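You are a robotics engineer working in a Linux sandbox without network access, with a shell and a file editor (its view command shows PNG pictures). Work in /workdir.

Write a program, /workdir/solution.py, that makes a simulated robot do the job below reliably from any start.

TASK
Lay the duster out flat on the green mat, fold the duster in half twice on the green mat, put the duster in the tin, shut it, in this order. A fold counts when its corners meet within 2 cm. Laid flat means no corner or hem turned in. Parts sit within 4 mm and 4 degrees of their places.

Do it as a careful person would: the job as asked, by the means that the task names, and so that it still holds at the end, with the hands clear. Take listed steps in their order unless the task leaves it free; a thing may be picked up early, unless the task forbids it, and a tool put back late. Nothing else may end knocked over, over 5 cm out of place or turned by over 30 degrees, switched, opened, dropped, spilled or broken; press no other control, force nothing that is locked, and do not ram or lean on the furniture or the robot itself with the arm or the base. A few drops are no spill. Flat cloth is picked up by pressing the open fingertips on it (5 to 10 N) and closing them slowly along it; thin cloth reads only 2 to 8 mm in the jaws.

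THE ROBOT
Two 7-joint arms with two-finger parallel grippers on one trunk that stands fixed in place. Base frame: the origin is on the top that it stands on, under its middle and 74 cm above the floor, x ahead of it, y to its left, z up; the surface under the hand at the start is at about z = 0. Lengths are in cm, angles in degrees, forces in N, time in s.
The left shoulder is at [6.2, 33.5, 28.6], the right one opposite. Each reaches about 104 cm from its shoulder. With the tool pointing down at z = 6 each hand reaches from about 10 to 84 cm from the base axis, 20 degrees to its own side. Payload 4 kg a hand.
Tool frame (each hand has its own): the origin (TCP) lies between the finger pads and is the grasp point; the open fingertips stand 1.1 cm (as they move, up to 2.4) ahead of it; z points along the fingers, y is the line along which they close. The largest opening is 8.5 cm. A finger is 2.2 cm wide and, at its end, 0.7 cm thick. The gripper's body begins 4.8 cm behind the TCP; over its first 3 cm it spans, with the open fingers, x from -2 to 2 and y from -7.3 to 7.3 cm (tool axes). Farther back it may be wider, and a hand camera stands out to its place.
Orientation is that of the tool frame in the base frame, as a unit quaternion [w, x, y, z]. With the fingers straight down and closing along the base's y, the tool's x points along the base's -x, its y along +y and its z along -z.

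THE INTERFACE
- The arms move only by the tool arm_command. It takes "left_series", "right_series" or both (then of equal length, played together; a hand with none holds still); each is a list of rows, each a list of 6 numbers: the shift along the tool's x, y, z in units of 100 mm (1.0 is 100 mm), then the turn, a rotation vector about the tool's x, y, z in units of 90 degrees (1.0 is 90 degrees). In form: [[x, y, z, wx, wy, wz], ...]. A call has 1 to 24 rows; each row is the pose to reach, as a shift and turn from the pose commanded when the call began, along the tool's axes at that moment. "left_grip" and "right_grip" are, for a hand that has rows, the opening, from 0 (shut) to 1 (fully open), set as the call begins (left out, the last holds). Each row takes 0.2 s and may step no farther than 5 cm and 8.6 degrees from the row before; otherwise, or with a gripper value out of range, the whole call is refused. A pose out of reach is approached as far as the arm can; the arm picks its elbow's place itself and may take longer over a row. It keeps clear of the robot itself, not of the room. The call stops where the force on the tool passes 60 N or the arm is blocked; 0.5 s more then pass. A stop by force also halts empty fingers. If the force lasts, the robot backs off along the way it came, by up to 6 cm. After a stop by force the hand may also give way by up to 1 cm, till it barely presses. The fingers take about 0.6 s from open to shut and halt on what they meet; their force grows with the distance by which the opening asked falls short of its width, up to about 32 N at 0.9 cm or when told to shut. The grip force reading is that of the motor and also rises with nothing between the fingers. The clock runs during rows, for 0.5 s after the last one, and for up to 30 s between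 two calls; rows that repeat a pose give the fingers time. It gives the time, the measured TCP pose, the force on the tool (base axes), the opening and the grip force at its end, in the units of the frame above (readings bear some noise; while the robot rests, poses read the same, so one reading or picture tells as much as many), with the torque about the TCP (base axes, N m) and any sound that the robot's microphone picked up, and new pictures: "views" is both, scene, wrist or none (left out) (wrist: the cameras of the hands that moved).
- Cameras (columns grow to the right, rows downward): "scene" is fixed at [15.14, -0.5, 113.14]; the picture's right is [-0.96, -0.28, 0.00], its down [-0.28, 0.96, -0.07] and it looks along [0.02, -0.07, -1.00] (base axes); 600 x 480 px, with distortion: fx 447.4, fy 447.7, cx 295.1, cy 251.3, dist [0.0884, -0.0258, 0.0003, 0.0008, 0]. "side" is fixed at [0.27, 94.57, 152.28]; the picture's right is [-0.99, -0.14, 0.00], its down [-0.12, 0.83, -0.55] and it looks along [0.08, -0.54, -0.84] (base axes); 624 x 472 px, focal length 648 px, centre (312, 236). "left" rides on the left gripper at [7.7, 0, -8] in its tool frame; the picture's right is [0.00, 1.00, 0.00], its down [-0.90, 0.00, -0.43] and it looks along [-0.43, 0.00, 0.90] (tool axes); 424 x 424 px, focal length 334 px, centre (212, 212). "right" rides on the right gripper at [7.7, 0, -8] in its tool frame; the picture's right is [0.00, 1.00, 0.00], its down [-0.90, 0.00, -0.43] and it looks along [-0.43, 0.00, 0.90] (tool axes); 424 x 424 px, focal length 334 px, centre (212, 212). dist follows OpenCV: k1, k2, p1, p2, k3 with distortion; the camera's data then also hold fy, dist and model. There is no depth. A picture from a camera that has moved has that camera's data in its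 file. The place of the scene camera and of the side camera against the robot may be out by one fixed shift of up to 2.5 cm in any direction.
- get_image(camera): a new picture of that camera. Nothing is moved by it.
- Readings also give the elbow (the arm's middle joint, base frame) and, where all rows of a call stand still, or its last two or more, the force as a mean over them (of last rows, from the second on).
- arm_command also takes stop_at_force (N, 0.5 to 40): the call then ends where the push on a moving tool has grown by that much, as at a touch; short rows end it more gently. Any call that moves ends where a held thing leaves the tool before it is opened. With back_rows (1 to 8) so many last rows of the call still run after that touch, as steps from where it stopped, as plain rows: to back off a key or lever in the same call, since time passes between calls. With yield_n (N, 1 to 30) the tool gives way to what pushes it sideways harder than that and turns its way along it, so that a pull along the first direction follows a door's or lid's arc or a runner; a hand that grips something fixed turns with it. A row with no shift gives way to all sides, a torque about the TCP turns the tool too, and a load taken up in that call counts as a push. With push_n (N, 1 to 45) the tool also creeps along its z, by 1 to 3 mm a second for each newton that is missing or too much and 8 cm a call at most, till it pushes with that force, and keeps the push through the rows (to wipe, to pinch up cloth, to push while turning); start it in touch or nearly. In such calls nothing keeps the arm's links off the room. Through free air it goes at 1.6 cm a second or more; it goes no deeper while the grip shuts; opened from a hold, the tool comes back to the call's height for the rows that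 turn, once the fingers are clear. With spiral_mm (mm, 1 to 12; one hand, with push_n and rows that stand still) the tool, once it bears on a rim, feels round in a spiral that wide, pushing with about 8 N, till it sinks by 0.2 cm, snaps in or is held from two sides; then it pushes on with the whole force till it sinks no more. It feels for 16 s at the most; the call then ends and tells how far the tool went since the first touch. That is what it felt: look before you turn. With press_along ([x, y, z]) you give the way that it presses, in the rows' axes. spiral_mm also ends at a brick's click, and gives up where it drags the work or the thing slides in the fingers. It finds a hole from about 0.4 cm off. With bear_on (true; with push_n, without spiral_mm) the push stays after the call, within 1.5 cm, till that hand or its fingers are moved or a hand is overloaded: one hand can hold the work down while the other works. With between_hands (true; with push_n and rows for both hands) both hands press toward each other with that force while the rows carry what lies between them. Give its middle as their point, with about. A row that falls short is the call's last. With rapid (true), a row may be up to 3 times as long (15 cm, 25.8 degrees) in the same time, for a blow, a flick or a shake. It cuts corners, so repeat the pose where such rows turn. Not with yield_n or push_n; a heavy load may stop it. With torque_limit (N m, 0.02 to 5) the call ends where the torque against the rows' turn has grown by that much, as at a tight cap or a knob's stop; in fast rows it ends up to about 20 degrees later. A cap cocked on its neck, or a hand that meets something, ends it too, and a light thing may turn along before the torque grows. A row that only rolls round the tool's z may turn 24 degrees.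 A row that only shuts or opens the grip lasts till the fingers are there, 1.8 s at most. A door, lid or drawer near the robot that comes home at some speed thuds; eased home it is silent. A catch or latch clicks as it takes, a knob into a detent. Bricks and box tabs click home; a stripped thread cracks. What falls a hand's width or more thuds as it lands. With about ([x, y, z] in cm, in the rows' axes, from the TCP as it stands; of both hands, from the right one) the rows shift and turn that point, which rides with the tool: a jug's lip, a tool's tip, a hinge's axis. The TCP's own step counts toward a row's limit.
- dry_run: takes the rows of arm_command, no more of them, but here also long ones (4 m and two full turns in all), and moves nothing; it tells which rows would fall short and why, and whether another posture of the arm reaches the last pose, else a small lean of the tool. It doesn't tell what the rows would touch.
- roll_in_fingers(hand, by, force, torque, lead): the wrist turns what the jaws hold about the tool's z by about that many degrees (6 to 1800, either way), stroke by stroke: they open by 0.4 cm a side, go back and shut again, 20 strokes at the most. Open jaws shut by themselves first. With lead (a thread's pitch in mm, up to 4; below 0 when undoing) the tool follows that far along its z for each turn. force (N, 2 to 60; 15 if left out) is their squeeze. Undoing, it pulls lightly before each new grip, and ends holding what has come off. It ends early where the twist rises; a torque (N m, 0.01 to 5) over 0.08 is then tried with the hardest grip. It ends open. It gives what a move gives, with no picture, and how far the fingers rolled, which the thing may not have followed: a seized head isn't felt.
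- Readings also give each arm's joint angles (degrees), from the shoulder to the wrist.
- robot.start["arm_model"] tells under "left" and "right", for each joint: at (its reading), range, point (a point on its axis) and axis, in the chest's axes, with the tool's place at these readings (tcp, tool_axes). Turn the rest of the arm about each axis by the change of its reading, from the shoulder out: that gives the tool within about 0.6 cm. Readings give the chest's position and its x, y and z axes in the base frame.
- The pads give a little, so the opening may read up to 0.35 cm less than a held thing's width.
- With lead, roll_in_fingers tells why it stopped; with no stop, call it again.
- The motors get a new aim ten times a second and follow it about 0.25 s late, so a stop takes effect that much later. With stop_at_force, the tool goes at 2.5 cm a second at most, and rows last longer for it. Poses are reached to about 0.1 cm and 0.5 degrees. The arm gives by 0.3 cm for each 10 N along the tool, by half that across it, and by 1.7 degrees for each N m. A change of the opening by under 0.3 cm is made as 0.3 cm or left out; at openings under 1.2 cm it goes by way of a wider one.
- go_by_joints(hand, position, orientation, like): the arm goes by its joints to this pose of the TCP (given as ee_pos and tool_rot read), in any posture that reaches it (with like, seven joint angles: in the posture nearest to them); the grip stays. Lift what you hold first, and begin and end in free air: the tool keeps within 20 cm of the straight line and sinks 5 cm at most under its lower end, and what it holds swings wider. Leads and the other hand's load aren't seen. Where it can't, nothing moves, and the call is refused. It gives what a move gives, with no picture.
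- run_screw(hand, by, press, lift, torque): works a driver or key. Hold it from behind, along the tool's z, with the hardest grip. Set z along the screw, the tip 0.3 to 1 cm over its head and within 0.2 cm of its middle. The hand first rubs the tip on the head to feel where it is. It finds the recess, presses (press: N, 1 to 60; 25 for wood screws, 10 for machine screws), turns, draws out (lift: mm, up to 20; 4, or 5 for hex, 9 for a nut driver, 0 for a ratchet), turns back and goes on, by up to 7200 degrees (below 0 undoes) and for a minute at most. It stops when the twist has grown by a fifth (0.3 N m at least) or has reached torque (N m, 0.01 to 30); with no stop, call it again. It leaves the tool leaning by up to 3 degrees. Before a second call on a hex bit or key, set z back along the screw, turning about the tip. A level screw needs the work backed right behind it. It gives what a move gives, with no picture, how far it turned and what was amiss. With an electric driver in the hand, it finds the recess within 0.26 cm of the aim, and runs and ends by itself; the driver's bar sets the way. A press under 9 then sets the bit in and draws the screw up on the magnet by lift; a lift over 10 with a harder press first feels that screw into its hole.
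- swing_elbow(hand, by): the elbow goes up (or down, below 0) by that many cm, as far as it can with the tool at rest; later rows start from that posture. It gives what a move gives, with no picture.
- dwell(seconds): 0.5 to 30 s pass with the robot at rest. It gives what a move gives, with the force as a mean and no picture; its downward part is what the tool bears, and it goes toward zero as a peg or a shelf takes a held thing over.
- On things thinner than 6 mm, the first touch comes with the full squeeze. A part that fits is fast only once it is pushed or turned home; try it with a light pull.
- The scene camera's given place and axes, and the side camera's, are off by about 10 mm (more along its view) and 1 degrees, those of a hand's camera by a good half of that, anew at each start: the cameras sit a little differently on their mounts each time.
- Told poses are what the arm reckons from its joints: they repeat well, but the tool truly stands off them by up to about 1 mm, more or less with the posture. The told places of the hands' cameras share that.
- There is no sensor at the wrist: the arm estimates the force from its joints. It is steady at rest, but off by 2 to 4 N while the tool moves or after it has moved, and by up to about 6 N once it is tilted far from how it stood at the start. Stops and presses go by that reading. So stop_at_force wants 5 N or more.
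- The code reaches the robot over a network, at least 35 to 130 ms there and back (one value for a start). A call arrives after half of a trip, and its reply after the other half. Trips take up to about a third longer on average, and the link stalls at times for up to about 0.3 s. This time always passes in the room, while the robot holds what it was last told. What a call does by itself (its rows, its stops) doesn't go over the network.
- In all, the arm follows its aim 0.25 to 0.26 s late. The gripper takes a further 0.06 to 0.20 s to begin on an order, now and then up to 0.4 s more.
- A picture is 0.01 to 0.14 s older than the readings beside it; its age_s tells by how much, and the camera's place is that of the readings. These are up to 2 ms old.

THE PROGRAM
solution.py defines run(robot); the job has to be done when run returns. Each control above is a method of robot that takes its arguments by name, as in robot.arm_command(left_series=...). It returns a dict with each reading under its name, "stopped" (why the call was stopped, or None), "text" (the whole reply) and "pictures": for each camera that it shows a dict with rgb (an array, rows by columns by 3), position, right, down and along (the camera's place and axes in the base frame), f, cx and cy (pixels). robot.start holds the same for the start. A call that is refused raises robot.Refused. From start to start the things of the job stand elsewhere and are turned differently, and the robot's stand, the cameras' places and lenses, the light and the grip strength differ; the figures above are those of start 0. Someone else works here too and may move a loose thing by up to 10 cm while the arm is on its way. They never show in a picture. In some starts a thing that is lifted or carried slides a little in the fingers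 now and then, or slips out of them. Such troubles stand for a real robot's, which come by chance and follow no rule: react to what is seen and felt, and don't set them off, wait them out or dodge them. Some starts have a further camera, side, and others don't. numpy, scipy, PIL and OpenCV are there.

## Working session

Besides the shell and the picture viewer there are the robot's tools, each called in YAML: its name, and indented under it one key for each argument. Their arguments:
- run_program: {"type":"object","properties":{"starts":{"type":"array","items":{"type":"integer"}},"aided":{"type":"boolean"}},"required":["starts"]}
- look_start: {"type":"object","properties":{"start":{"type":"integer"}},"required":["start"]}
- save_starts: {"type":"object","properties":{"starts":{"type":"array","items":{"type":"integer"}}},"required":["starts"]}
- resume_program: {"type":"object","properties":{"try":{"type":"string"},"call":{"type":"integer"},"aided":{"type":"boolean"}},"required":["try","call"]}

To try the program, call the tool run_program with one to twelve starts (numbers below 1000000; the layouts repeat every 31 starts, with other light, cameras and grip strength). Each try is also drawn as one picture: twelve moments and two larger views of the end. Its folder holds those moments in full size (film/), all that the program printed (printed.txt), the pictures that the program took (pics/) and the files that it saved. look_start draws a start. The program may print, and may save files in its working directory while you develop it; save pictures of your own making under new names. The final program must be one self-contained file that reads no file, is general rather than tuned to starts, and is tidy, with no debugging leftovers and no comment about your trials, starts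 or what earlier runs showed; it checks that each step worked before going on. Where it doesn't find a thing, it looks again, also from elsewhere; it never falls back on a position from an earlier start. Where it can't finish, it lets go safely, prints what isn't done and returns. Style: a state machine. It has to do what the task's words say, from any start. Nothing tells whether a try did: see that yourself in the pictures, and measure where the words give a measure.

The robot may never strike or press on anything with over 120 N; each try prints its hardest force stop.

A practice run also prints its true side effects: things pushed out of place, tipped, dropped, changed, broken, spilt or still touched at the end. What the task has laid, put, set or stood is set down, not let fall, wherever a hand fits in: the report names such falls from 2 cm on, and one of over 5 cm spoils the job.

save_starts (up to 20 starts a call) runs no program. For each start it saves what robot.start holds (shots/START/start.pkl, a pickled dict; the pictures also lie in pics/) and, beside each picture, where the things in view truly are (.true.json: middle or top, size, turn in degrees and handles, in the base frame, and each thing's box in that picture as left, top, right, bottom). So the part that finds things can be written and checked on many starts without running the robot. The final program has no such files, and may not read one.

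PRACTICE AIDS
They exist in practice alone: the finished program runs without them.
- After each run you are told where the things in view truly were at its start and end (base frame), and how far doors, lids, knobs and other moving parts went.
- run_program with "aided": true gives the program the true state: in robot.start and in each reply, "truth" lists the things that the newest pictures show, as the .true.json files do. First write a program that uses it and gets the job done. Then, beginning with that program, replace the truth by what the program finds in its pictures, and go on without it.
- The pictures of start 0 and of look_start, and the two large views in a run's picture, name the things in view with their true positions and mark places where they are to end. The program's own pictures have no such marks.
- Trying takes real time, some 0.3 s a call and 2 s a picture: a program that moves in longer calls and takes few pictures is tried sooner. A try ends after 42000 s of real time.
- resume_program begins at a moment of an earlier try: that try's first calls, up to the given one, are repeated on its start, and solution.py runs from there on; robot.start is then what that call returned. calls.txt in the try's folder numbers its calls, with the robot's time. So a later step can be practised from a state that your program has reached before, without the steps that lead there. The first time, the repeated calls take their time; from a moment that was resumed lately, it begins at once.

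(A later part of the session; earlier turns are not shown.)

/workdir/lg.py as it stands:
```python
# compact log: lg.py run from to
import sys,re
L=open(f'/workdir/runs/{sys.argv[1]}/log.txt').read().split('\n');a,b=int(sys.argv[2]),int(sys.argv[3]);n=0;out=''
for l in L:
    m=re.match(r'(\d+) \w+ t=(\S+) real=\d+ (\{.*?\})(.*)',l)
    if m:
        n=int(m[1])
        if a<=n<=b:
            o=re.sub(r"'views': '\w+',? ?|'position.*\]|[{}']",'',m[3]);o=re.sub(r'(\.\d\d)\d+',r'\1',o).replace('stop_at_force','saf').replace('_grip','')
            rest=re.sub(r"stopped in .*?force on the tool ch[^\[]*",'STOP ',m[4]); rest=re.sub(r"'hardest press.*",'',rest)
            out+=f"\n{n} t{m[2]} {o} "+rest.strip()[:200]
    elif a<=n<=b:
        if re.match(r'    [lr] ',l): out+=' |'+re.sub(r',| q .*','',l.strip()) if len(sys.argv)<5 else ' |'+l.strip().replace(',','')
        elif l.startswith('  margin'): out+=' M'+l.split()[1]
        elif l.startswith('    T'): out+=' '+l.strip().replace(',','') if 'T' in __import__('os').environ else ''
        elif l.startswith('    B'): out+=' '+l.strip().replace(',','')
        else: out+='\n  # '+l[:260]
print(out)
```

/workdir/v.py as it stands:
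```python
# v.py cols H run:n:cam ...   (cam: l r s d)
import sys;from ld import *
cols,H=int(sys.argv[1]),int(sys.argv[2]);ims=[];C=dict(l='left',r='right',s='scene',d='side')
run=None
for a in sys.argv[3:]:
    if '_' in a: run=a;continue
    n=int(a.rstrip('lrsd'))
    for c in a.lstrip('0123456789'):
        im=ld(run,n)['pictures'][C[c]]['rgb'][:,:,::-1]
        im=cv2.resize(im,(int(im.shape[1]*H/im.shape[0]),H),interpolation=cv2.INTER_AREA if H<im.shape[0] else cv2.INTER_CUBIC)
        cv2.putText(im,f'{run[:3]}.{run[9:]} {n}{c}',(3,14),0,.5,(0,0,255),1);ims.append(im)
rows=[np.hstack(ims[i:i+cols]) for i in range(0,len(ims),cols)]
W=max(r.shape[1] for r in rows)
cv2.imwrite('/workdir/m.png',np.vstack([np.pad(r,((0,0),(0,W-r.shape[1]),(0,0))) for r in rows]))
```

View /workdir/m.png

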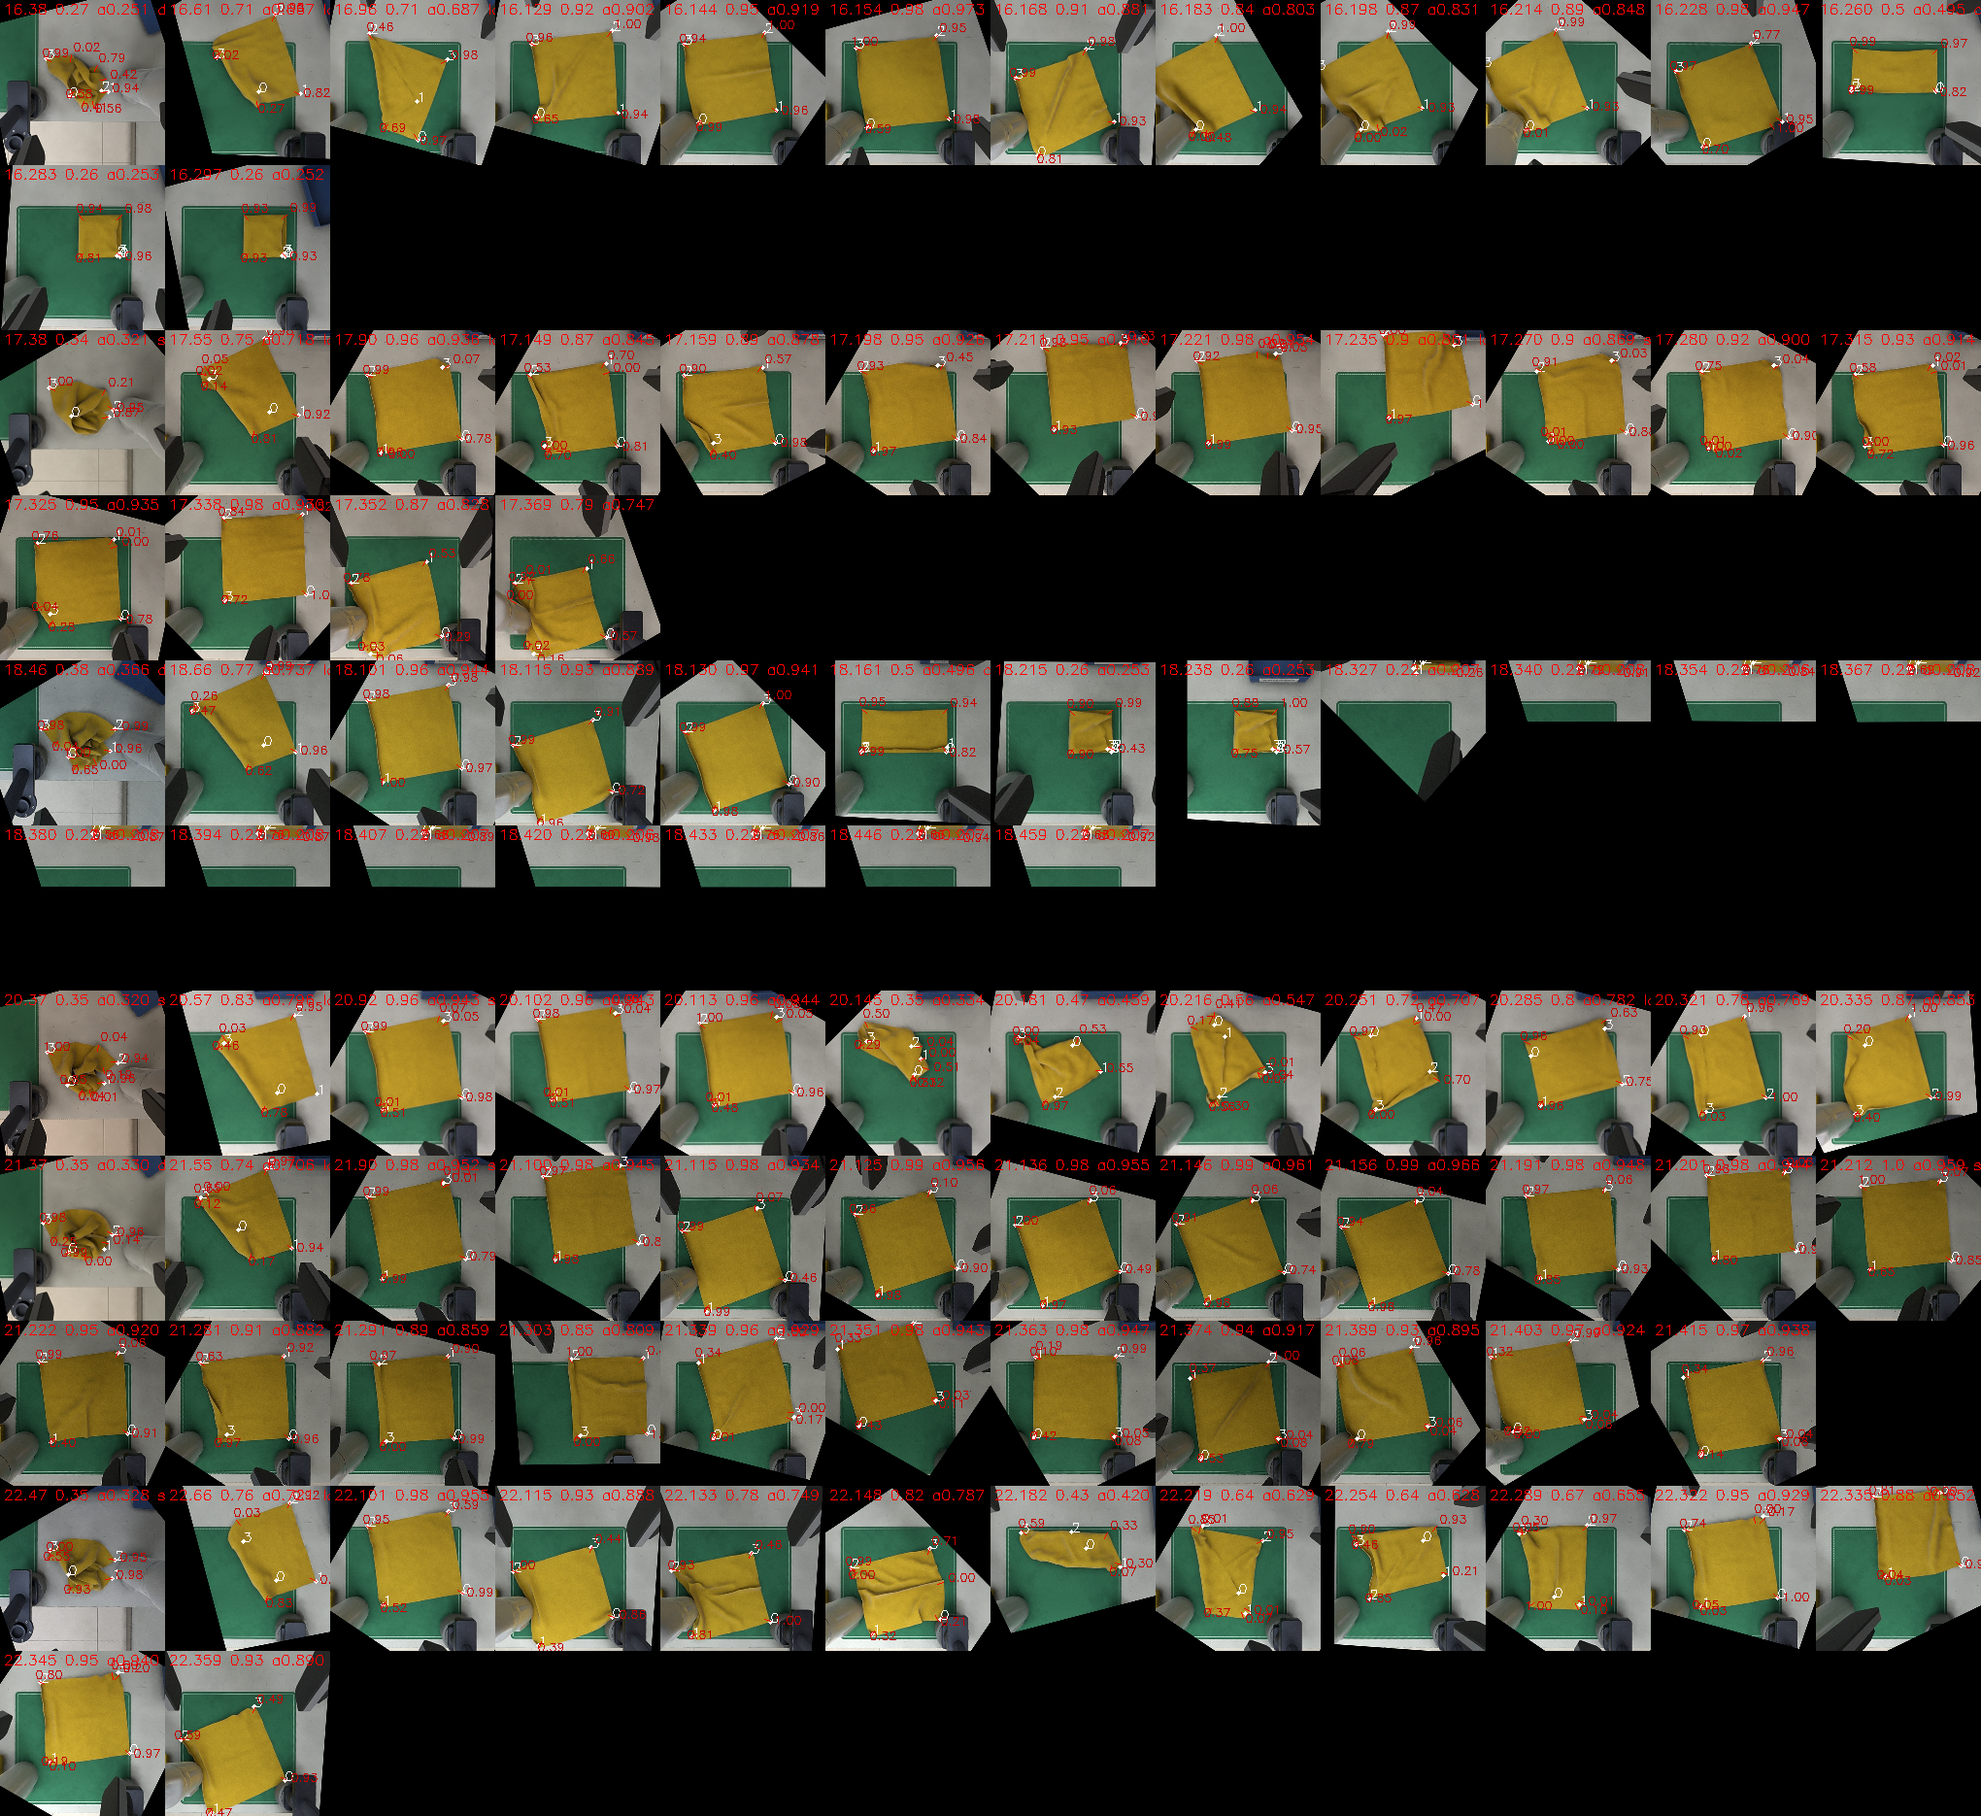

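```bash
cd /workdir && for s in 7 10 11 16 18; do echo "== $s"; awk '/STATE fold_twice/{f=1} /STATE check_tin/{if(f==1){f=2}} f==2&&/^    T/{print n,$0; exit} /^[0-9]+ /{n=$1} f==1&&(/^    T/){print n,$0} f==1&&/^STATE|^>> S|^== pinch/{print n,$0}' runs/031_start$s/log.txt | tr -d ',' | cut -c1-150 | uniq -f1; done
```

```text
== 7
131 STATE fold_twice after call 131 t 275.1
135     T [[17.0 1.3 0.8] [17.8 1.6 2.1] [17.5 28.6 2.0] [16.9 28.9 1.0]] top 2.1 open 0.5 
149     T [[17.1 1.3 0.9] [17.7 2.9 2.1] [18.0 28.3 2.7] [17.7 28.6 1.6]] top 2.7 open 0.48 
150     T [[17.1 1.3 0.9] [17.7 2.9 2.1] [18.2 28.3 3.0] [17.7 28.8 1.1]] top 3.0 open 0.48 
150 == pinch [. left [23.5 27.4 0.6 -9.5 13.8 -2.3] 4.40 8.00 -89.45 0.33] -> True
151     T [[17.1 1.3 0.9] [17.6 2.9 2.1] [17.5 6.5 2.4] [17.9 7.9 2.1]] top 4.6 open 0.26 
152     T [[17.1 1.3 0.9] [17.6 2.9 2.1] [18.0 5.2 3.6] [18.1 5.6 3.5]] top 4.2 open 0.26 
154 STATE check_folds after call 154
159     T [[17.1 1.3 0.8] [17.3 2.7 1.8] [18.3 1.7 1.1] [17.9 2.6 1.2]] top 2.9 open 0.26 
159 STATE put_back after call 159 t 332.3
161     T [[17.1 1.3 0.8] [17.3 2.7 1.8] [18.3 1.7 1.1] [17.9 2.6 1.2]] top 2.9 open 0.26 
168 STATE put_back after call 168 t 349.8
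170     T [[17.1 1.3 0.8] [17.3 2.7 1.8] [18.3 1.7 1.1] [17.9 2.6 1.2]] top 2.9 open 0.26 
170 STATE stow after call 170
170 >> S-90
172     T [[17.1 1.3 0.8] [17.3 2.7 1.8] [18.3 1.7 1.1] [17.9 2.6 1.2]] top 2.9 open 0.26 
184     T [[18.0 1.7 1.1] [17.6 3.1 1.6] [18.6 2.2 1.4] [18.2 2.6 1.5]] top 2.5 open 0.24 
185     T [[18.0 1.7 1.1] [17.6 3.2 1.6] [18.5 2.3 1.7] [18.2 2.7 1.7]] top 2.7 open 0.24 
185 == pinch [. right [24.0 2.7 0.3 2.9 -2.0 -0.1] 4.60 9.00 92.85 0.60] -> True
186     T [[18.0 1.7 1.0] [17.5 3.1 1.5] [18.3 2.2 1.2] [18.0 2.5 1.4]] top 2.5 open 0.25 
199     T [[18.1 1.8 1.0] [17.8 3.2 1.6] [18.7 2.3 1.5] [18.6 2.3 1.7]] top 2.7 open 0.24 
200     T [[18.1 1.8 1.1] [17.7 3.2 1.8] [18.6 2.3 1.9] [18.6 2.3 2.0]] top 3.1 open 0.24 
200 == pinch [. right [24.0 2.7 0.3 2.9 -2.0 -0.1] 4.60 10.00 92.85 0.72] -> True
201     T [[18.1 1.8 1.0] [17.5 3.1 1.4] [18.3 2.1 1.0] [18.1 2.1 1.2]] top 2.3 open 0.25 
204     T [[18.1 1.8 0.9] [17.5 3.1 1.3] [18.3 2.1 1.0] [18.1 2.1 1.2]] top 2.3 open 0.25 
214     T [[18.1 1.8 1.1] [17.9 3.0 1.5] [18.9 2.0 1.3] [18.9 2.0 1.5]] top 2.6 open 0.24 
215     T [[18.1 1.8 1.2] [17.8 3.0 1.6] [18.8 2.0 1.6] [18.8 1.9 1.8]] top 3.0 open 0.24 
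215 == pinch [. right [24.0 2.7 0.3 2.9 -2.0 -0.1] 4.60 11.00 92.85 0.84] -> True
216     T [[17.7 1.7 0.8] [17.6 2.6 1.9] [19.2 7.8 23.3] [18.9 7.8 23.7]] top 24.0 open 0.16 
217     T [[32.3 2.6 0.3] [33.8 2.3 0.1] [44.6 -3.3 17.0] [44.2 -3.5 17.3]] top 17.8 open 0.26 
218     T [[32.3 2.6 0.3] [33.8 2.3 0.1] [44.8 -3.4 17.0] [44.5 -3.5 17.3]] top 17.8 open 0.26 
219     T [[32.3 2.6 0.3] [34.2 2.0 0.1] [46.0 -4.9 9.9] [45.5 -5.1 9.8]] top 11.0 open 0.28 
220     T [[32.3 2.6 0.3] [34.2 2.0 0.1] [45.7 -9.1 2.4] [46.0 -9.3 2.8]] top 5.9 open 0.35 
221     T [[32.3 2.6 0.3] [34.2 2.0 0.1] [45.5 -9.0 1.8] [45.9 -9.2 2.2]] top 5.9 open 0.35 
225     T [[32.3 2.6 0.3] [34.2 2.0 0.1] [45.4 -9.3 0.5] [45.7 -9.6 0.6]] top 5.9 open 0.36 
== 10
269 STATE fold_twice after call 269 t 537.7
273     T [[18.0 0.4 0.3] [19.9 1.3 1.8] [17.8 27.9 2.4] [19.5 25.6 0.7]] top 3.0 open 0.48 
286     T [[18.0 0.4 0.3] [19.9 1.3 1.8] [18.5 27.9 2.2] [19.7 25.2 1.1]] top 3.0 open 0.45 
287     T [[18.0 0.4 0.3] [19.9 1.3 1.8] [18.7 27.8 2.6] [19.7 25.3 1.5]] top 3.0 open 0.45 
287 == pinch [. left [23.7 26.9 0.6 -0.7 14.0 -0.2] 4.40 8.00 -90.73 0.39] -> True
288     T [[18.0 0.4 0.3] [19.3 1.1 1.9] [18.0 7.8 3.6] [19.7 6.3 1.9]] top 5.1 open 0.25 
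289     T [[18.0 0.4 0.3] [19.4 1.1 1.9] [18.0 6.5 4.5] [19.4 6.0 2.6]] top 4.5 open 0.25 
291 STATE check_folds after call 291
296     T [[18.0 0.4 0.3] [19.8 -1.3 1.7] [17.8 -1.9 1.3] [18.7 0.7 1.7]] top 3.3 open 0.25 
296 STATE put_back after call 296 t 593.3
298     T [[18.0 0.4 0.3] [19.8 -1.3 1.7] [17.8 -1.9 1.3] [18.7 0.7 1.7]] top 3.3 open 0.25 
305 STATE put_back after call 305 t 611.6
307     T [[18.0 0.4 0.3] [19.8 -1.3 1.7] [17.8 -1.9 1.3] [18.7 0.7 1.7]] top 3.3 open 0.25 
307 STATE stow after call 307
307 >> S90
310     T [[18.0 0.4 0.3] [19.8 -1.3 1.7] [17.8 -1.9 1.3] [18.7 0.7 1.7]] top 3.3 open 0.25 
322     T [[17.8 -0.1 0.3] [19.7 -2.0 1.1] [17.8 -2.6 0.3] [18.5 -0.2 1.5]] top 4.0 open 0.23 
323     T [[17.8 -0.1 0.3] [19.7 -2.0 1.0] [17.8 -2.6 0.3] [18.5 -0.2 1.5]] top 4.1 open 0.23 
323 == pinch [. right [23.8 11.3 0.3 -0.8 2.0 -0.0] 4.60 9.00 269.16 0.70] -> True
324     T [[17.8 -0.1 0.3] [19.7 -2.0 1.1] [17.8 -2.6 0.3] [18.5 -0.2 1.5]] top 4.0 open 0.24 
327     T [[17.8 -0.1 0.3] [19.7 -2.0 1.1] [17.8 -2.6 0.4] [18.5 -0.2 1.5]] top 4.0 open 0.24 
337     T [[17.8 -0.1 0.3] [19.7 -2.0 1.1] [17.8 -2.6 0.4] [18.5 -0.2 1.5]] top 4.1 open 0.23 
338     T [[17.8 -0.1 0.3] [19.7 -2.0 1.1] [17.8 -2.6 0.3] [18.5 -0.2 1.5]] top 4.2 open 0.23 
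338 == pinch [. right [23.8 11.3 0.3 -0.8 2.0 -0.0] 4.60 10.00 269.16 0.82] -> True
339     T [[17.8 -0.1 0.3] [19.7 -2.0 1.1] [17.8 -2.6 0.4] [18.5 -0.2 1.5]] top 4.2 open 0.23 
353     T [[17.8 -0.1 0.3] [19.7 -2.0 1.1] [17.8 -2.6 0.4] [18.5 -0.2 1.5]] top 4.3 open 0.23 
353 == pinch [. right [23.8 11.3 0.3 -0.8 2.0 -0.0] 4.60 11.00 269.16 0.94] -> True
354     T [[17.7 3.2 9.8] [31.7 5.2 1.2] [24.6 -2.9 0.5] [19.0 3.3 11.8]] top 23.5 open 0.15 
355     T [[37.0 -15.5 3.7] [49.6 -10.6 0.5] [44.8 -15.3 0.5] [38.2 -15.0 5.5]] top 17.5 open 0.16 
356     T [[36.8 -14.8 3.8] [49.6 -10.6 0.5] [44.8 -15.3 0.5] [38.0 -14.6 5.5]] top 17.5 open 0.16 
357     T [[37.5 -16.6 0.5] [49.6 -10.6 0.5] [45.0 -14.8 0.5] [38.4 -16.8 2.3]] top 10.6 open 0.17 
358     T [[37.7 -17.1 0.5] [49.4 -10.5 0.5] [44.9 -14.9 0.5] [38.4 -15.5 0.7]] top 6.9 open 0.23 
359     T [[37.7 -17.2 0.5] [49.4 -10.5 0.5] [44.9 -14.9 0.5] [38.4 -15.6 0.7]] top 7.1 open 0.23 
363     T [[37.7 -17.2 0.5] [49.4 -10.5 0.5] [44.8 -14.9 0.5] [38.4 -15.6 0.7]] top 7.0 open 0.25 
== 11
281 STATE fold_twice after call 281 t 572.5
285     T [[17.0 1.4 0.3] [17.7 1.3 2.1] [17.6 28.9 1.8] [17.2 28.8 0.9]] top 2.1 open 0.5 
299     T [[17.0 1.4 0.3] [17.3 2.2 2.1] [18.7 28.6 3.1] [18.2 28.7 0.5]] top 3.1 open 0.48 
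300     T [[17.0 1.4 0.3] [17.3 2.2 2.1] [18.6 28.4 3.7] [18.4 28.5 0.5]] top 3.7 open 0.47 
300 == pinch [. left [23.7 27.3 0.6 -10.0 13.8 -2.4] 4.40 8.00 -90.04 0.33] -> True
301     T [[17.0 1.4 0.3] [17.4 2.2 2.1] [17.5 5.9 2.0] [19.0 9.0 3.2]] top 5.5 open 0.26 
302     T [[17.0 1.4 0.3] [17.4 2.2 2.1] [18.1 4.8 4.1] [18.6 6.8 4.5]] top 5.5 open 0.26 
304 STATE check_folds after call 304
309     T [[17.0 1.4 0.3] [17.3 2.2 2.0] [18.8 0.3 1.0] [18.3 2.8 2.4]] top 3.6 open 0.26 
309 STATE put_back after call 309 t 630.4
311     T [[17.0 1.4 0.3] [17.3 2.2 2.0] [18.8 0.3 1.0] [18.3 2.8 2.4]] top 3.6 open 0.26 
318 STATE put_back after call 318 t 648.5
320     T [[17.0 1.4 0.3] [17.3 2.2 2.0] [18.8 0.3 1.0] [18.3 2.8 2.4]] top 3.6 open 0.26 
320 STATE stow after call 320
320 >> S90
322     T [[17.0 1.4 0.3] [17.3 2.2 2.0] [18.8 0.3 1.0] [18.3 2.8 2.4]] top 3.6 open 0.26 
334     T [[17.0 1.4 0.3] [17.3 2.0 2.0] [18.9 0.0 0.9] [18.1 2.5 2.2]] top 3.2 open 0.24 
335     T [[17.0 1.4 0.3] [17.3 2.0 2.0] [18.9 0.0 0.9] [18.1 2.5 2.2]] top 2.8 open 0.24 
335 == pinch [. right [23.4 13.8 0.3 2.1 2.0 0.1] 4.60 9.00 272.14 0.60] -> True
336     T [[18.3 8.4 8.0] [27.1 14.1 0.9] [27.3 0.6 1.7] [19.3 3.6 12.2]] top 23.5 open 0.16 
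337     T [[38.8 -13.9 1.6] [35.1 -2.7 2.9] [46.7 -10.0 0.9] [40.9 -16.0 6.1]] top 17.4 open 0.22 
338     T [[38.4 -12.5 1.6] [34.9 -2.9 2.0] [46.7 -10.0 0.9] [40.8 -15.8 6.1]] top 17.4 open 0.22 
339     T [[37.6 -13.0 1.9] [34.9 -2.9 2.1] [47.1 -9.5 1.0] [42.8 -17.1 0.8]] top 10.8 open 0.25 
340     T [[36.5 -13.0 1.8] [34.9 -2.9 2.1] [47.4 -9.2 0.7] [42.0 -16.6 1.3]] top 5.6 open 0.25 
341     T [[36.4 -13.2 1.9] [34.9 -2.9 2.1] [47.4 -9.2 0.7] [42.0 -16.8 0.9]] top 5.8 open 0.25 
345     T [[35.2 -11.9 2.0] [35.0 -2.8 1.9] [47.2 -8.7 0.5] [40.6 -15.5 1.0]] top 5.7 open 0.24 
== 16
256 STATE fold_twice after call 256 t 542.9
260     T [[16.9 1.6 0.6] [17.1 1.8 0.3] [17.2 29.3 0.7] [18.2 29.0 1.9]] top 1.9 open 0.5 
273     T [[17.0 1.8 0.6] [17.1 1.8 0.3] [18.2 29.2 0.5] [19.0 28.7 2.1]] top 2.3 open 0.48 
274     T [[17.0 1.8 0.6] [17.1 1.8 0.3] [18.4 29.1 0.3] [19.0 28.7 2.5]] top 2.5 open 0.48 
274 == pinch [. left [23.8 27.7 0.6 -0.7 14.0 -0.2] 4.40 8.00 -90.70 0.33] -> True
275     T [[17.0 1.8 0.7] [17.1 1.8 0.3] [19.1 9.4 4.0] [18.7 7.7 4.2]] top 5.3 open 0.26 
276     T [[17.0 1.8 0.8] [17.0 1.8 0.3] [17.7 4.5 4.4] [18.7 2.7 2.5]] top 4.4 open 0.26 
278 STATE check_folds after call 278
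283     T [[17.0 1.7 0.9] [17.0 1.8 0.3] [17.4 2.7 2.1] [17.8 2.0 1.3]] top 2.1 open 0.26 
283 STATE put_back after call 283 t 600.4
285     T [[17.0 1.7 0.9] [17.0 1.8 0.3] [17.4 2.7 2.1] [17.8 2.0 1.3]] top 2.1 open 0.26 
292 STATE put_back after call 292 t 619.1
294     T [[17.0 1.7 0.9] [17.0 1.8 0.3] [17.4 2.7 2.1] [17.8 2.0 1.3]] top 2.1 open 0.26 
294 STATE stow after call 294
294 >> S90
297     T [[17.0 1.7 0.9] [17.0 1.8 0.3] [17.4 2.7 2.1] [17.8 2.0 1.3]] top 2.1 open 0.26 
309     T [[17.0 1.7 0.9] [17.0 1.8 0.3] [17.2 3.1 1.7] [17.6 1.9 1.2]] top 2.2 open 0.24 
310     T [[17.1 1.7 0.9] [17.0 1.8 0.3] [17.2 3.1 1.7] [17.6 1.9 1.2]] top 2.4 open 0.24 
310 == pinch [. right [23.6 13.9 0.3 0.3 2.0 0.0] 4.60 9.00 270.34 0.60] -> True
311     T [[18.5 6.8 7.9] [18.2 7.9 7.9] [17.2 3.9 12.3] [18.8 5.9 9.9]] top 23.3 open 0.09 
312     T [[34.5 -17.4 1.3] [33.7 -16.4 1.6] [33.2 -20.5 6.1] [35.0 -18.5 3.3]] top 17.2 open 0.1 
313     T [[34.6 -17.3 1.3] [33.8 -16.0 1.6] [33.2 -20.8 6.2] [35.1 -18.3 3.3]] top 17.2 open 0.1 
314     T [[34.7 -18.9 0.5] [34.1 -17.6 0.8] [34.1 -23.3 1.4] [35.6 -22.8 0.5]] top 10.4 open 0.17 
315     T [[34.7 -18.1 0.5] [34.2 -16.7 0.8] [33.6 -22.2 2.4] [36.1 -23.3 1.3]] top 3.6 open 0.22 
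316     T [[34.7 -18.1 0.5] [34.2 -16.7 0.7] [33.6 -22.4 2.2] [36.0 -23.5 1.2]] top 3.9 open 0.22 
320     T [[34.8 -16.9 0.5] [34.2 -15.5 0.8] [33.7 -20.5 2.5] [36.1 -21.5 1.6]] top 3.6 open 0.23 
== 18
157 STATE fold_twice after call 157 t 330.0
161     T [[16.9 1.3 0.3] [18.4 1.2 2.1] [17.4 29.0 1.6] [16.9 29.2 0.5]] top 2.1 open 0.5 
175     T [[16.9 1.3 0.3] [18.4 1.2 2.1] [18.6 28.9 1.6] [18.3 28.9 0.4]] top 2.1 open 0.48 
176     T [[16.9 1.3 0.3] [18.4 1.2 2.1] [18.7 28.9 1.9] [18.1 29.0 0.3]] top 2.5 open 0.48 
176 == pinch [. left [23.7 27.6 0.6 -0.1 14.0 -0.0] 4.40 8.00 -90.06 0.39] -> True
177     T [[16.9 1.3 0.3] [18.4 1.2 2.1] [17.9 28.9 1.4] [18.1 29.0 0.3]] top 2.3 open 0.48 
180     T [[16.9 1.3 0.3] [18.4 1.2 2.1] [17.8 29.0 1.5] [18.0 29.0 0.3]] top 2.1 open 0.49 
190     T [[16.9 1.3 0.3] [18.4 1.2 2.1] [18.9 28.9 1.6] [19.2 28.5 0.3]] top 2.1 open 0.48 
191     T [[16.9 1.3 0.3] [18.4 1.2 2.1] [18.9 28.9 1.6] [19.2 28.6 0.4]] top 2.5 open 0.48 
191 == pinch [. left [23.7 27.6 0.6 -0.1 14.0 -0.0] 4.40 9.00 -90.06 0.51] -> True
192     T [[16.9 1.3 0.3] [18.4 1.2 2.1] [18.6 28.9 1.2] [19.0 28.7 0.3]] top 2.5 open 0.48 
195     T [[16.9 1.3 0.3] [18.4 1.2 2.1] [18.0 29.0 1.3] [18.9 28.7 0.3]] top 2.1 open 0.49 
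205     T [[16.9 1.3 0.3] [18.5 1.2 2.1] [18.5 28.9 1.2] [19.4 28.5 0.3]] top 2.1 open 0.47 
206     T [[16.9 1.3 0.3] [18.5 1.2 2.1] [18.5 28.9 1.1] [19.5 28.4 0.3]] top 2.4 open 0.47 
206 == pinch [. left [23.7 27.6 0.6 -0.1 14.0 -0.0] 4.40 10.00 -90.06 0.63] -> True
207     T [[16.9 1.3 0.3] [18.3 1.3 2.2] [19.2 8.1 4.9] [21.2 9.7 3.8]] top 5.2 open 0.27 
208     T [[16.9 1.3 0.3] [18.1 1.4 2.2] [18.6 3.8 3.9] [18.4 5.6 3.4]] top 4.3 open 0.27 
210 STATE check_folds after call 210
215     T [[16.9 1.3 0.3] [17.4 1.2 1.8] [17.8 0.8 1.7] [18.0 2.8 1.8]] top 3.4 open 0.26 
215 STATE put_back after call 215 t 428.1
217     T [[16.9 1.3 0.3] [17.4 1.2 1.8] [17.8 0.8 1.7] [18.0 2.8 1.8]] top 3.4 open 0.26 
222 STATE put_back after call 222 t 443.1
224     T [[16.9 1.3 0.3] [17.4 1.2 1.8] [17.8 0.8 1.7] [18.0 2.8 1.8]] top 3.4 open 0.26 
233 STATE put_back after call 233 t 462.4
235     T [[16.9 1.3 0.3] [17.4 1.2 1.8] [17.8 0.8 1.7] [18.0 2.8 1.8]] top 3.4 open 0.26 
235 STATE stow after call 235
235 >> S-90
238     T [[16.9 1.3 0.3] [17.4 1.2 1.8] [17.8 0.8 1.7] [18.0 2.8 1.8]] top 3.4 open 0.26 
250     T [[17.4 1.8 0.3] [17.6 2.1 1.5] [18.0 1.8 1.4] [17.8 2.9 2.1]] top 3.0 open 0.24 
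251     T [[17.4 1.8 0.3] [17.4 2.1 1.4] [17.8 1.8 1.3] [17.6 2.7 2.2]] top 3.0 open 0.24 
251 == pinch [. right [23.8 2.4 0.3 181.6 -2.0 -0.1] 4.60 9.00 91.55 0.70] -> True
252     T [[17.3 1.8 0.3] [17.3 2.1 1.4] [17.6 1.8 1.4] [17.5 2.9 1.9]] top 3.1 open 0.24 
265     T [[17.5 1.8 0.3] [17.6 2.2 1.2] [17.8 1.8 1.3] [17.6 3.0 2.3]] top 3.2 open 0.24 
266     T [[17.5 1.8 0.3] [17.6 2.1 1.4] [17.8 1.6 1.6] [17.6 2.9 2.6]] top 3.2 open 0.24 
266 == pinch [. right [23.8 2.4 0.3 181.6 -2.0 -0.1] 4.60 10.00 91.55 0.82] -> True
267     T [[17.4 1.8 0.3] [17.4 2.1 1.3] [17.6 1.6 1.4] [17.4 2.9 1.8]] top 3.1 open 0.25 
280     T [[17.7 2.0 0.3] [17.5 2.3 0.9] [17.8 1.9 0.9] [17.4 3.1 1.7]] top 3.2 open 0.24 
281     T [[17.7 2.0 0.3] [17.5 2.3 1.0] [17.7 1.8 1.1] [17.4 3.5 3.0]] top 3.3 open 0.24 
281 == pinch [. right [23.8 2.4 0.3 181.6 -2.0 -0.1] 4.60 11.00 91.55 0.94] -> True
282     T [[17.5 2.1 0.3] [17.8 2.4 1.8] [19.0 6.5 22.9] [17.3 9.8 22.5]] top 23.3 open 0.17 
283     T [[37.4 10.9 0.1] [36.3 10.3 1.6] [48.2 5.7 17.3] [54.1 6.4 16.5]] top 17.5 open 0.31 
284     T [[37.4 10.9 0.1] [36.3 10.3 1.6] [48.3 5.8 17.3] [54.1 6.4 16.5]] top 17.5 open 0.31 
285     T [[37.3 10.9 0.1] [36.3 10.2 1.6] [45.9 4.8 9.3] [51.8 6.5 10.6]] top 10.6 open 0.3 
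286     T [[37.3 10.8 0.1] [36.3 10.2 1.6] [42.6 6.8 3.3] [43.8 6.9 3.3]] top 5.7 open 0.28 
287     T [[37.3 10.8 0.1] [36.3 10.2 1.5] [42.6 7.1 3.0] [44.1 7.2 3.1]] top 5.8 open 0.28 
291     T [[37.3 10.8 0.1] [36.1 10.1 1.2] [41.5 7.4 2.7] [42.9 7.2 2.8]] top 5.7 open 0.26 
```

```bash
cd /workdir && python3 lg.py 031_start7 175 186 | cut -c1-150; python3 lg.py 031_start16 300 310 | cut -c1-150; python3 lg.py 031_start16 262 274 | cut -c1-150; python3 v.py 4 420 031_start7 174r 184r 185r 216r 031_start16 299r 309r 310r 311r
```

```text
175 t363.1 right: 0.54  |r [23.94 2.43 3.6] F [0.0 0.9 0.8] w 4.6 0.1
176 t364.5 saf: 5 STOP |r [23.89 2.59 2.68] F [-0.5 1.3 2.4] w 4.64 0.0
177 t365.5 push_n: 9.8  |r [23.88 2.48 2.62] F [-1.6 0.1 9.7] w 4.68 1.6
178 t366.7 right: np.float64(0.44), push_n: 9.8  |r [23.95 2.63 2.75] F [-0.9 -5.2 8.2] w 3.82 3.4
179 t367.8 right: np.float64(0.35), push_n: 9.8  |r [23.96 2.76 2.83] F [0.4 -8.0 10.2] w 2.92 3.5
180 t369.0 right: np.float64(0.25), push_n: 9.8  |r [23.9 3.37 2.86] F [0.9 -3.6 6.1] w 2.15 1.1 M0.9
181 t370.2 right: np.float64(0.16), push_n: 9.8  |r [23.92 3.47 2.84] F [1.4 -6.1 7.4] w 1.25 2.2 M0.9
182 t371.7 right: 0.05, push_n: 4.8  |r [23.92 3.7 2.83] F [0.8 -2.7 4.4] w 0.55 3.5
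183 t372.9 right: 0.0, push_n: 3.8  |r [24.06 3.76 3.02] F [0.3 -1.6 5.6] w 0.23 42.1
184 t373.6   |r [24.06 3.76 3.02] F [0.3 -1.5 5.7] w 0.23 41.9 B tin [48.3 -1.6 2.5] 23.0 0 B tin lid [38.9 -34.9 1.8] 36.0 0
185 t374.4   |r [24.01 3.73 3.42] F [-0.1 0.4 0.9] w 0.23 41.9 B tin [48.3 -1.6 2.5] 23.0 0 B tin lid [38.9 -34.9 1.8] 36.0 0
  # == pinch [. right [24.0, 2.7, 0.3, 2.9, -2.0, -0.1] 4.60 9.00 92.85 0.60] -> True
186 t375.9 right: 0.54  |r [24.02 3.75 3.51] F [0.4 0.9 0.7] w 4.6 0.0 B tin [48.3 -1.6 2.5] 23.0 0 B tin lid [38.9 -34.9 1.8] 36.0 0 M2.2

300 t632.9 right: 0.54  |r [23.71 14.2 3.56] F [-0.8 -0.1 0.5] w 4.64 0.0
301 t634.4 saf: 5 STOP |r [23.66 14.24 2.69] F [-0.3 -0.3 -0.1] w 4.64 0.1
302 t635.4 push_n: 9.5  |r [23.66 14.49 2.52] F [-0.5 0.8 7.6] w 4.71 2.0
303 t636.6 right: np.float64(0.44), push_n: 9.5  |r [23.66 14.36 2.75] F [-2.2 4.7 10.6] w 3.88 3.5
304 t637.8 right: np.float64(0.35), push_n: 9.5  |r [23.68 14.07 2.85] F [-0.4 6.6 9.1] w 3.08 2.5
305 t639.0 right: np.float64(0.25), push_n: 9.5  |r [23.69 13.9 2.87] F [-1.7 8.6 9.8] w 2.17 3.0
306 t640.3 right: np.float64(0.16), push_n: 9.5  |r [23.7 13.62 2.84] F [-0.2 10.1 10.8] w 1.29 3.3
307 t642.4 right: 0.05, push_n: 4.5  |r [23.7 13.24 2.82] F [-1.5 5.8 5.0] w 0.99 22.9
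308 t643.7 right: 0.0, push_n: 3.5  |r [23.76 13.1 2.82] F [-0.6 3.4 3.8] w 0.84 35.3
309 t644.5   |r [23.76 13.1 2.82] F [-0.6 3.3 3.7] w 0.84 36.3 B tin [38.0 -13.8 2.5] 17.0 0 B tin lid [34.2 -42.9 1.8] 23.0 0
310 t645.3   |r [23.88 12.85 3.22] F [-0.1 1.1 -1.1] w 0.8 35.9 B tin [38.0 -13.8 2.5] 17.0 0 B tin lid [34.2 -42.9 1.8] 23.0 0
  # == pinch [. right [23.6, 13.9, 0.3, 0.3, 2.0, 0.0] 4.60 9.00 270.34 0.60] -> True M5.9

262 t561.2 left: 0.51  |l [21.97 27.67 13.82] F [-0.7 0.7 0.4] w 4.45 0.1
263 t562.1   |l [22.0 27.76 13.81] F [-0.9 0.8 0.5] w 4.45 0.0 B tin [47.8 -19.8 2.5] 17.0 0 B tin lid [34.2 -42.9 1.8] 23.0 0
  # == hover [. left [23.8, 27.7, 0.6, -0.7, 14.0, -0.2] 4.40] -> Outline(a0.157 open0.48 [Tip([16.8, 29.2] -51 q0.78)])
  # == differs [] -> False
264 t563.7 left: 0.51  |l [24.24 27.81 3.81] F [-0.3 -0.6 2.2] w 4.45 0.1 M0.8
265 t565.2 saf: 5 STOP |l [24.4 27.87 2.77] F [-1.1 -0.2 2.6] w 4.45 0.0 M1.0
266 t566.3 push_n: 10.2  |l [24.39 27.92 2.72] F [-1.8 1.3 10.2] w 4.48 1.6 M1.0
267 t567.5 left: np.float64(0.42), push_n: 10.2  |l [24.38 27.74 2.8] F [1.1 7.9 9.5] w 3.8 4.6 M0.9
268 t568.7 left: np.float64(0.34), push_n: 10.2  |l [24.37 27.37 2.88] F [2.2 8.9 10.9] w 3.04 5.0 M0.9
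269 t570.4 left: np.float64(0.25), push_n: 10.2 stopped in row 3 (left hand): the held thing left the tool; the commanded pose is now the measured one
270 t571.6 left: np.float64(0.16), push_n: 10.2  |l [24.43 26.9 2.93] F [-0.8 7.3 11.8] w 1.25 2.8 M0.9
271 t573.5 left: 0.05, push_n: 6.2  |l [24.4 26.76 2.9] F [-0.3 2.2 6.7] w 0.65 5.8 M0.9
272 t574.8 left: 0.0, push_n: 5.2  |l [24.45 26.74 2.92] F [-2.7 1.8 5.0] w 0.46 35.4 M0.9
273 t575.6   |l [24.45 26.74 2.92] F [-2.7 1.8 5.0] w 0.46 36.1 B tin [47.8 -19.8 2.5] 17.0 0 B tin lid [34.2 -42.9 1.8] 23.0 0 M1.0
274 t576.5   |l [24.52 26.75 3.35] F [-0.1 -0.4 0.2] w 0.46 35.9 B tin [47.8 -19.8 2.5] 17.0 0 B tin lid [34.2 -42.9 1.8] 23.0 0
  # == pinch [. left [23.8, 27.7, 0.6, -0.7, 14.0, -0.2] 4.40 8.00 -90.70 0.33] -> True M2.5
```

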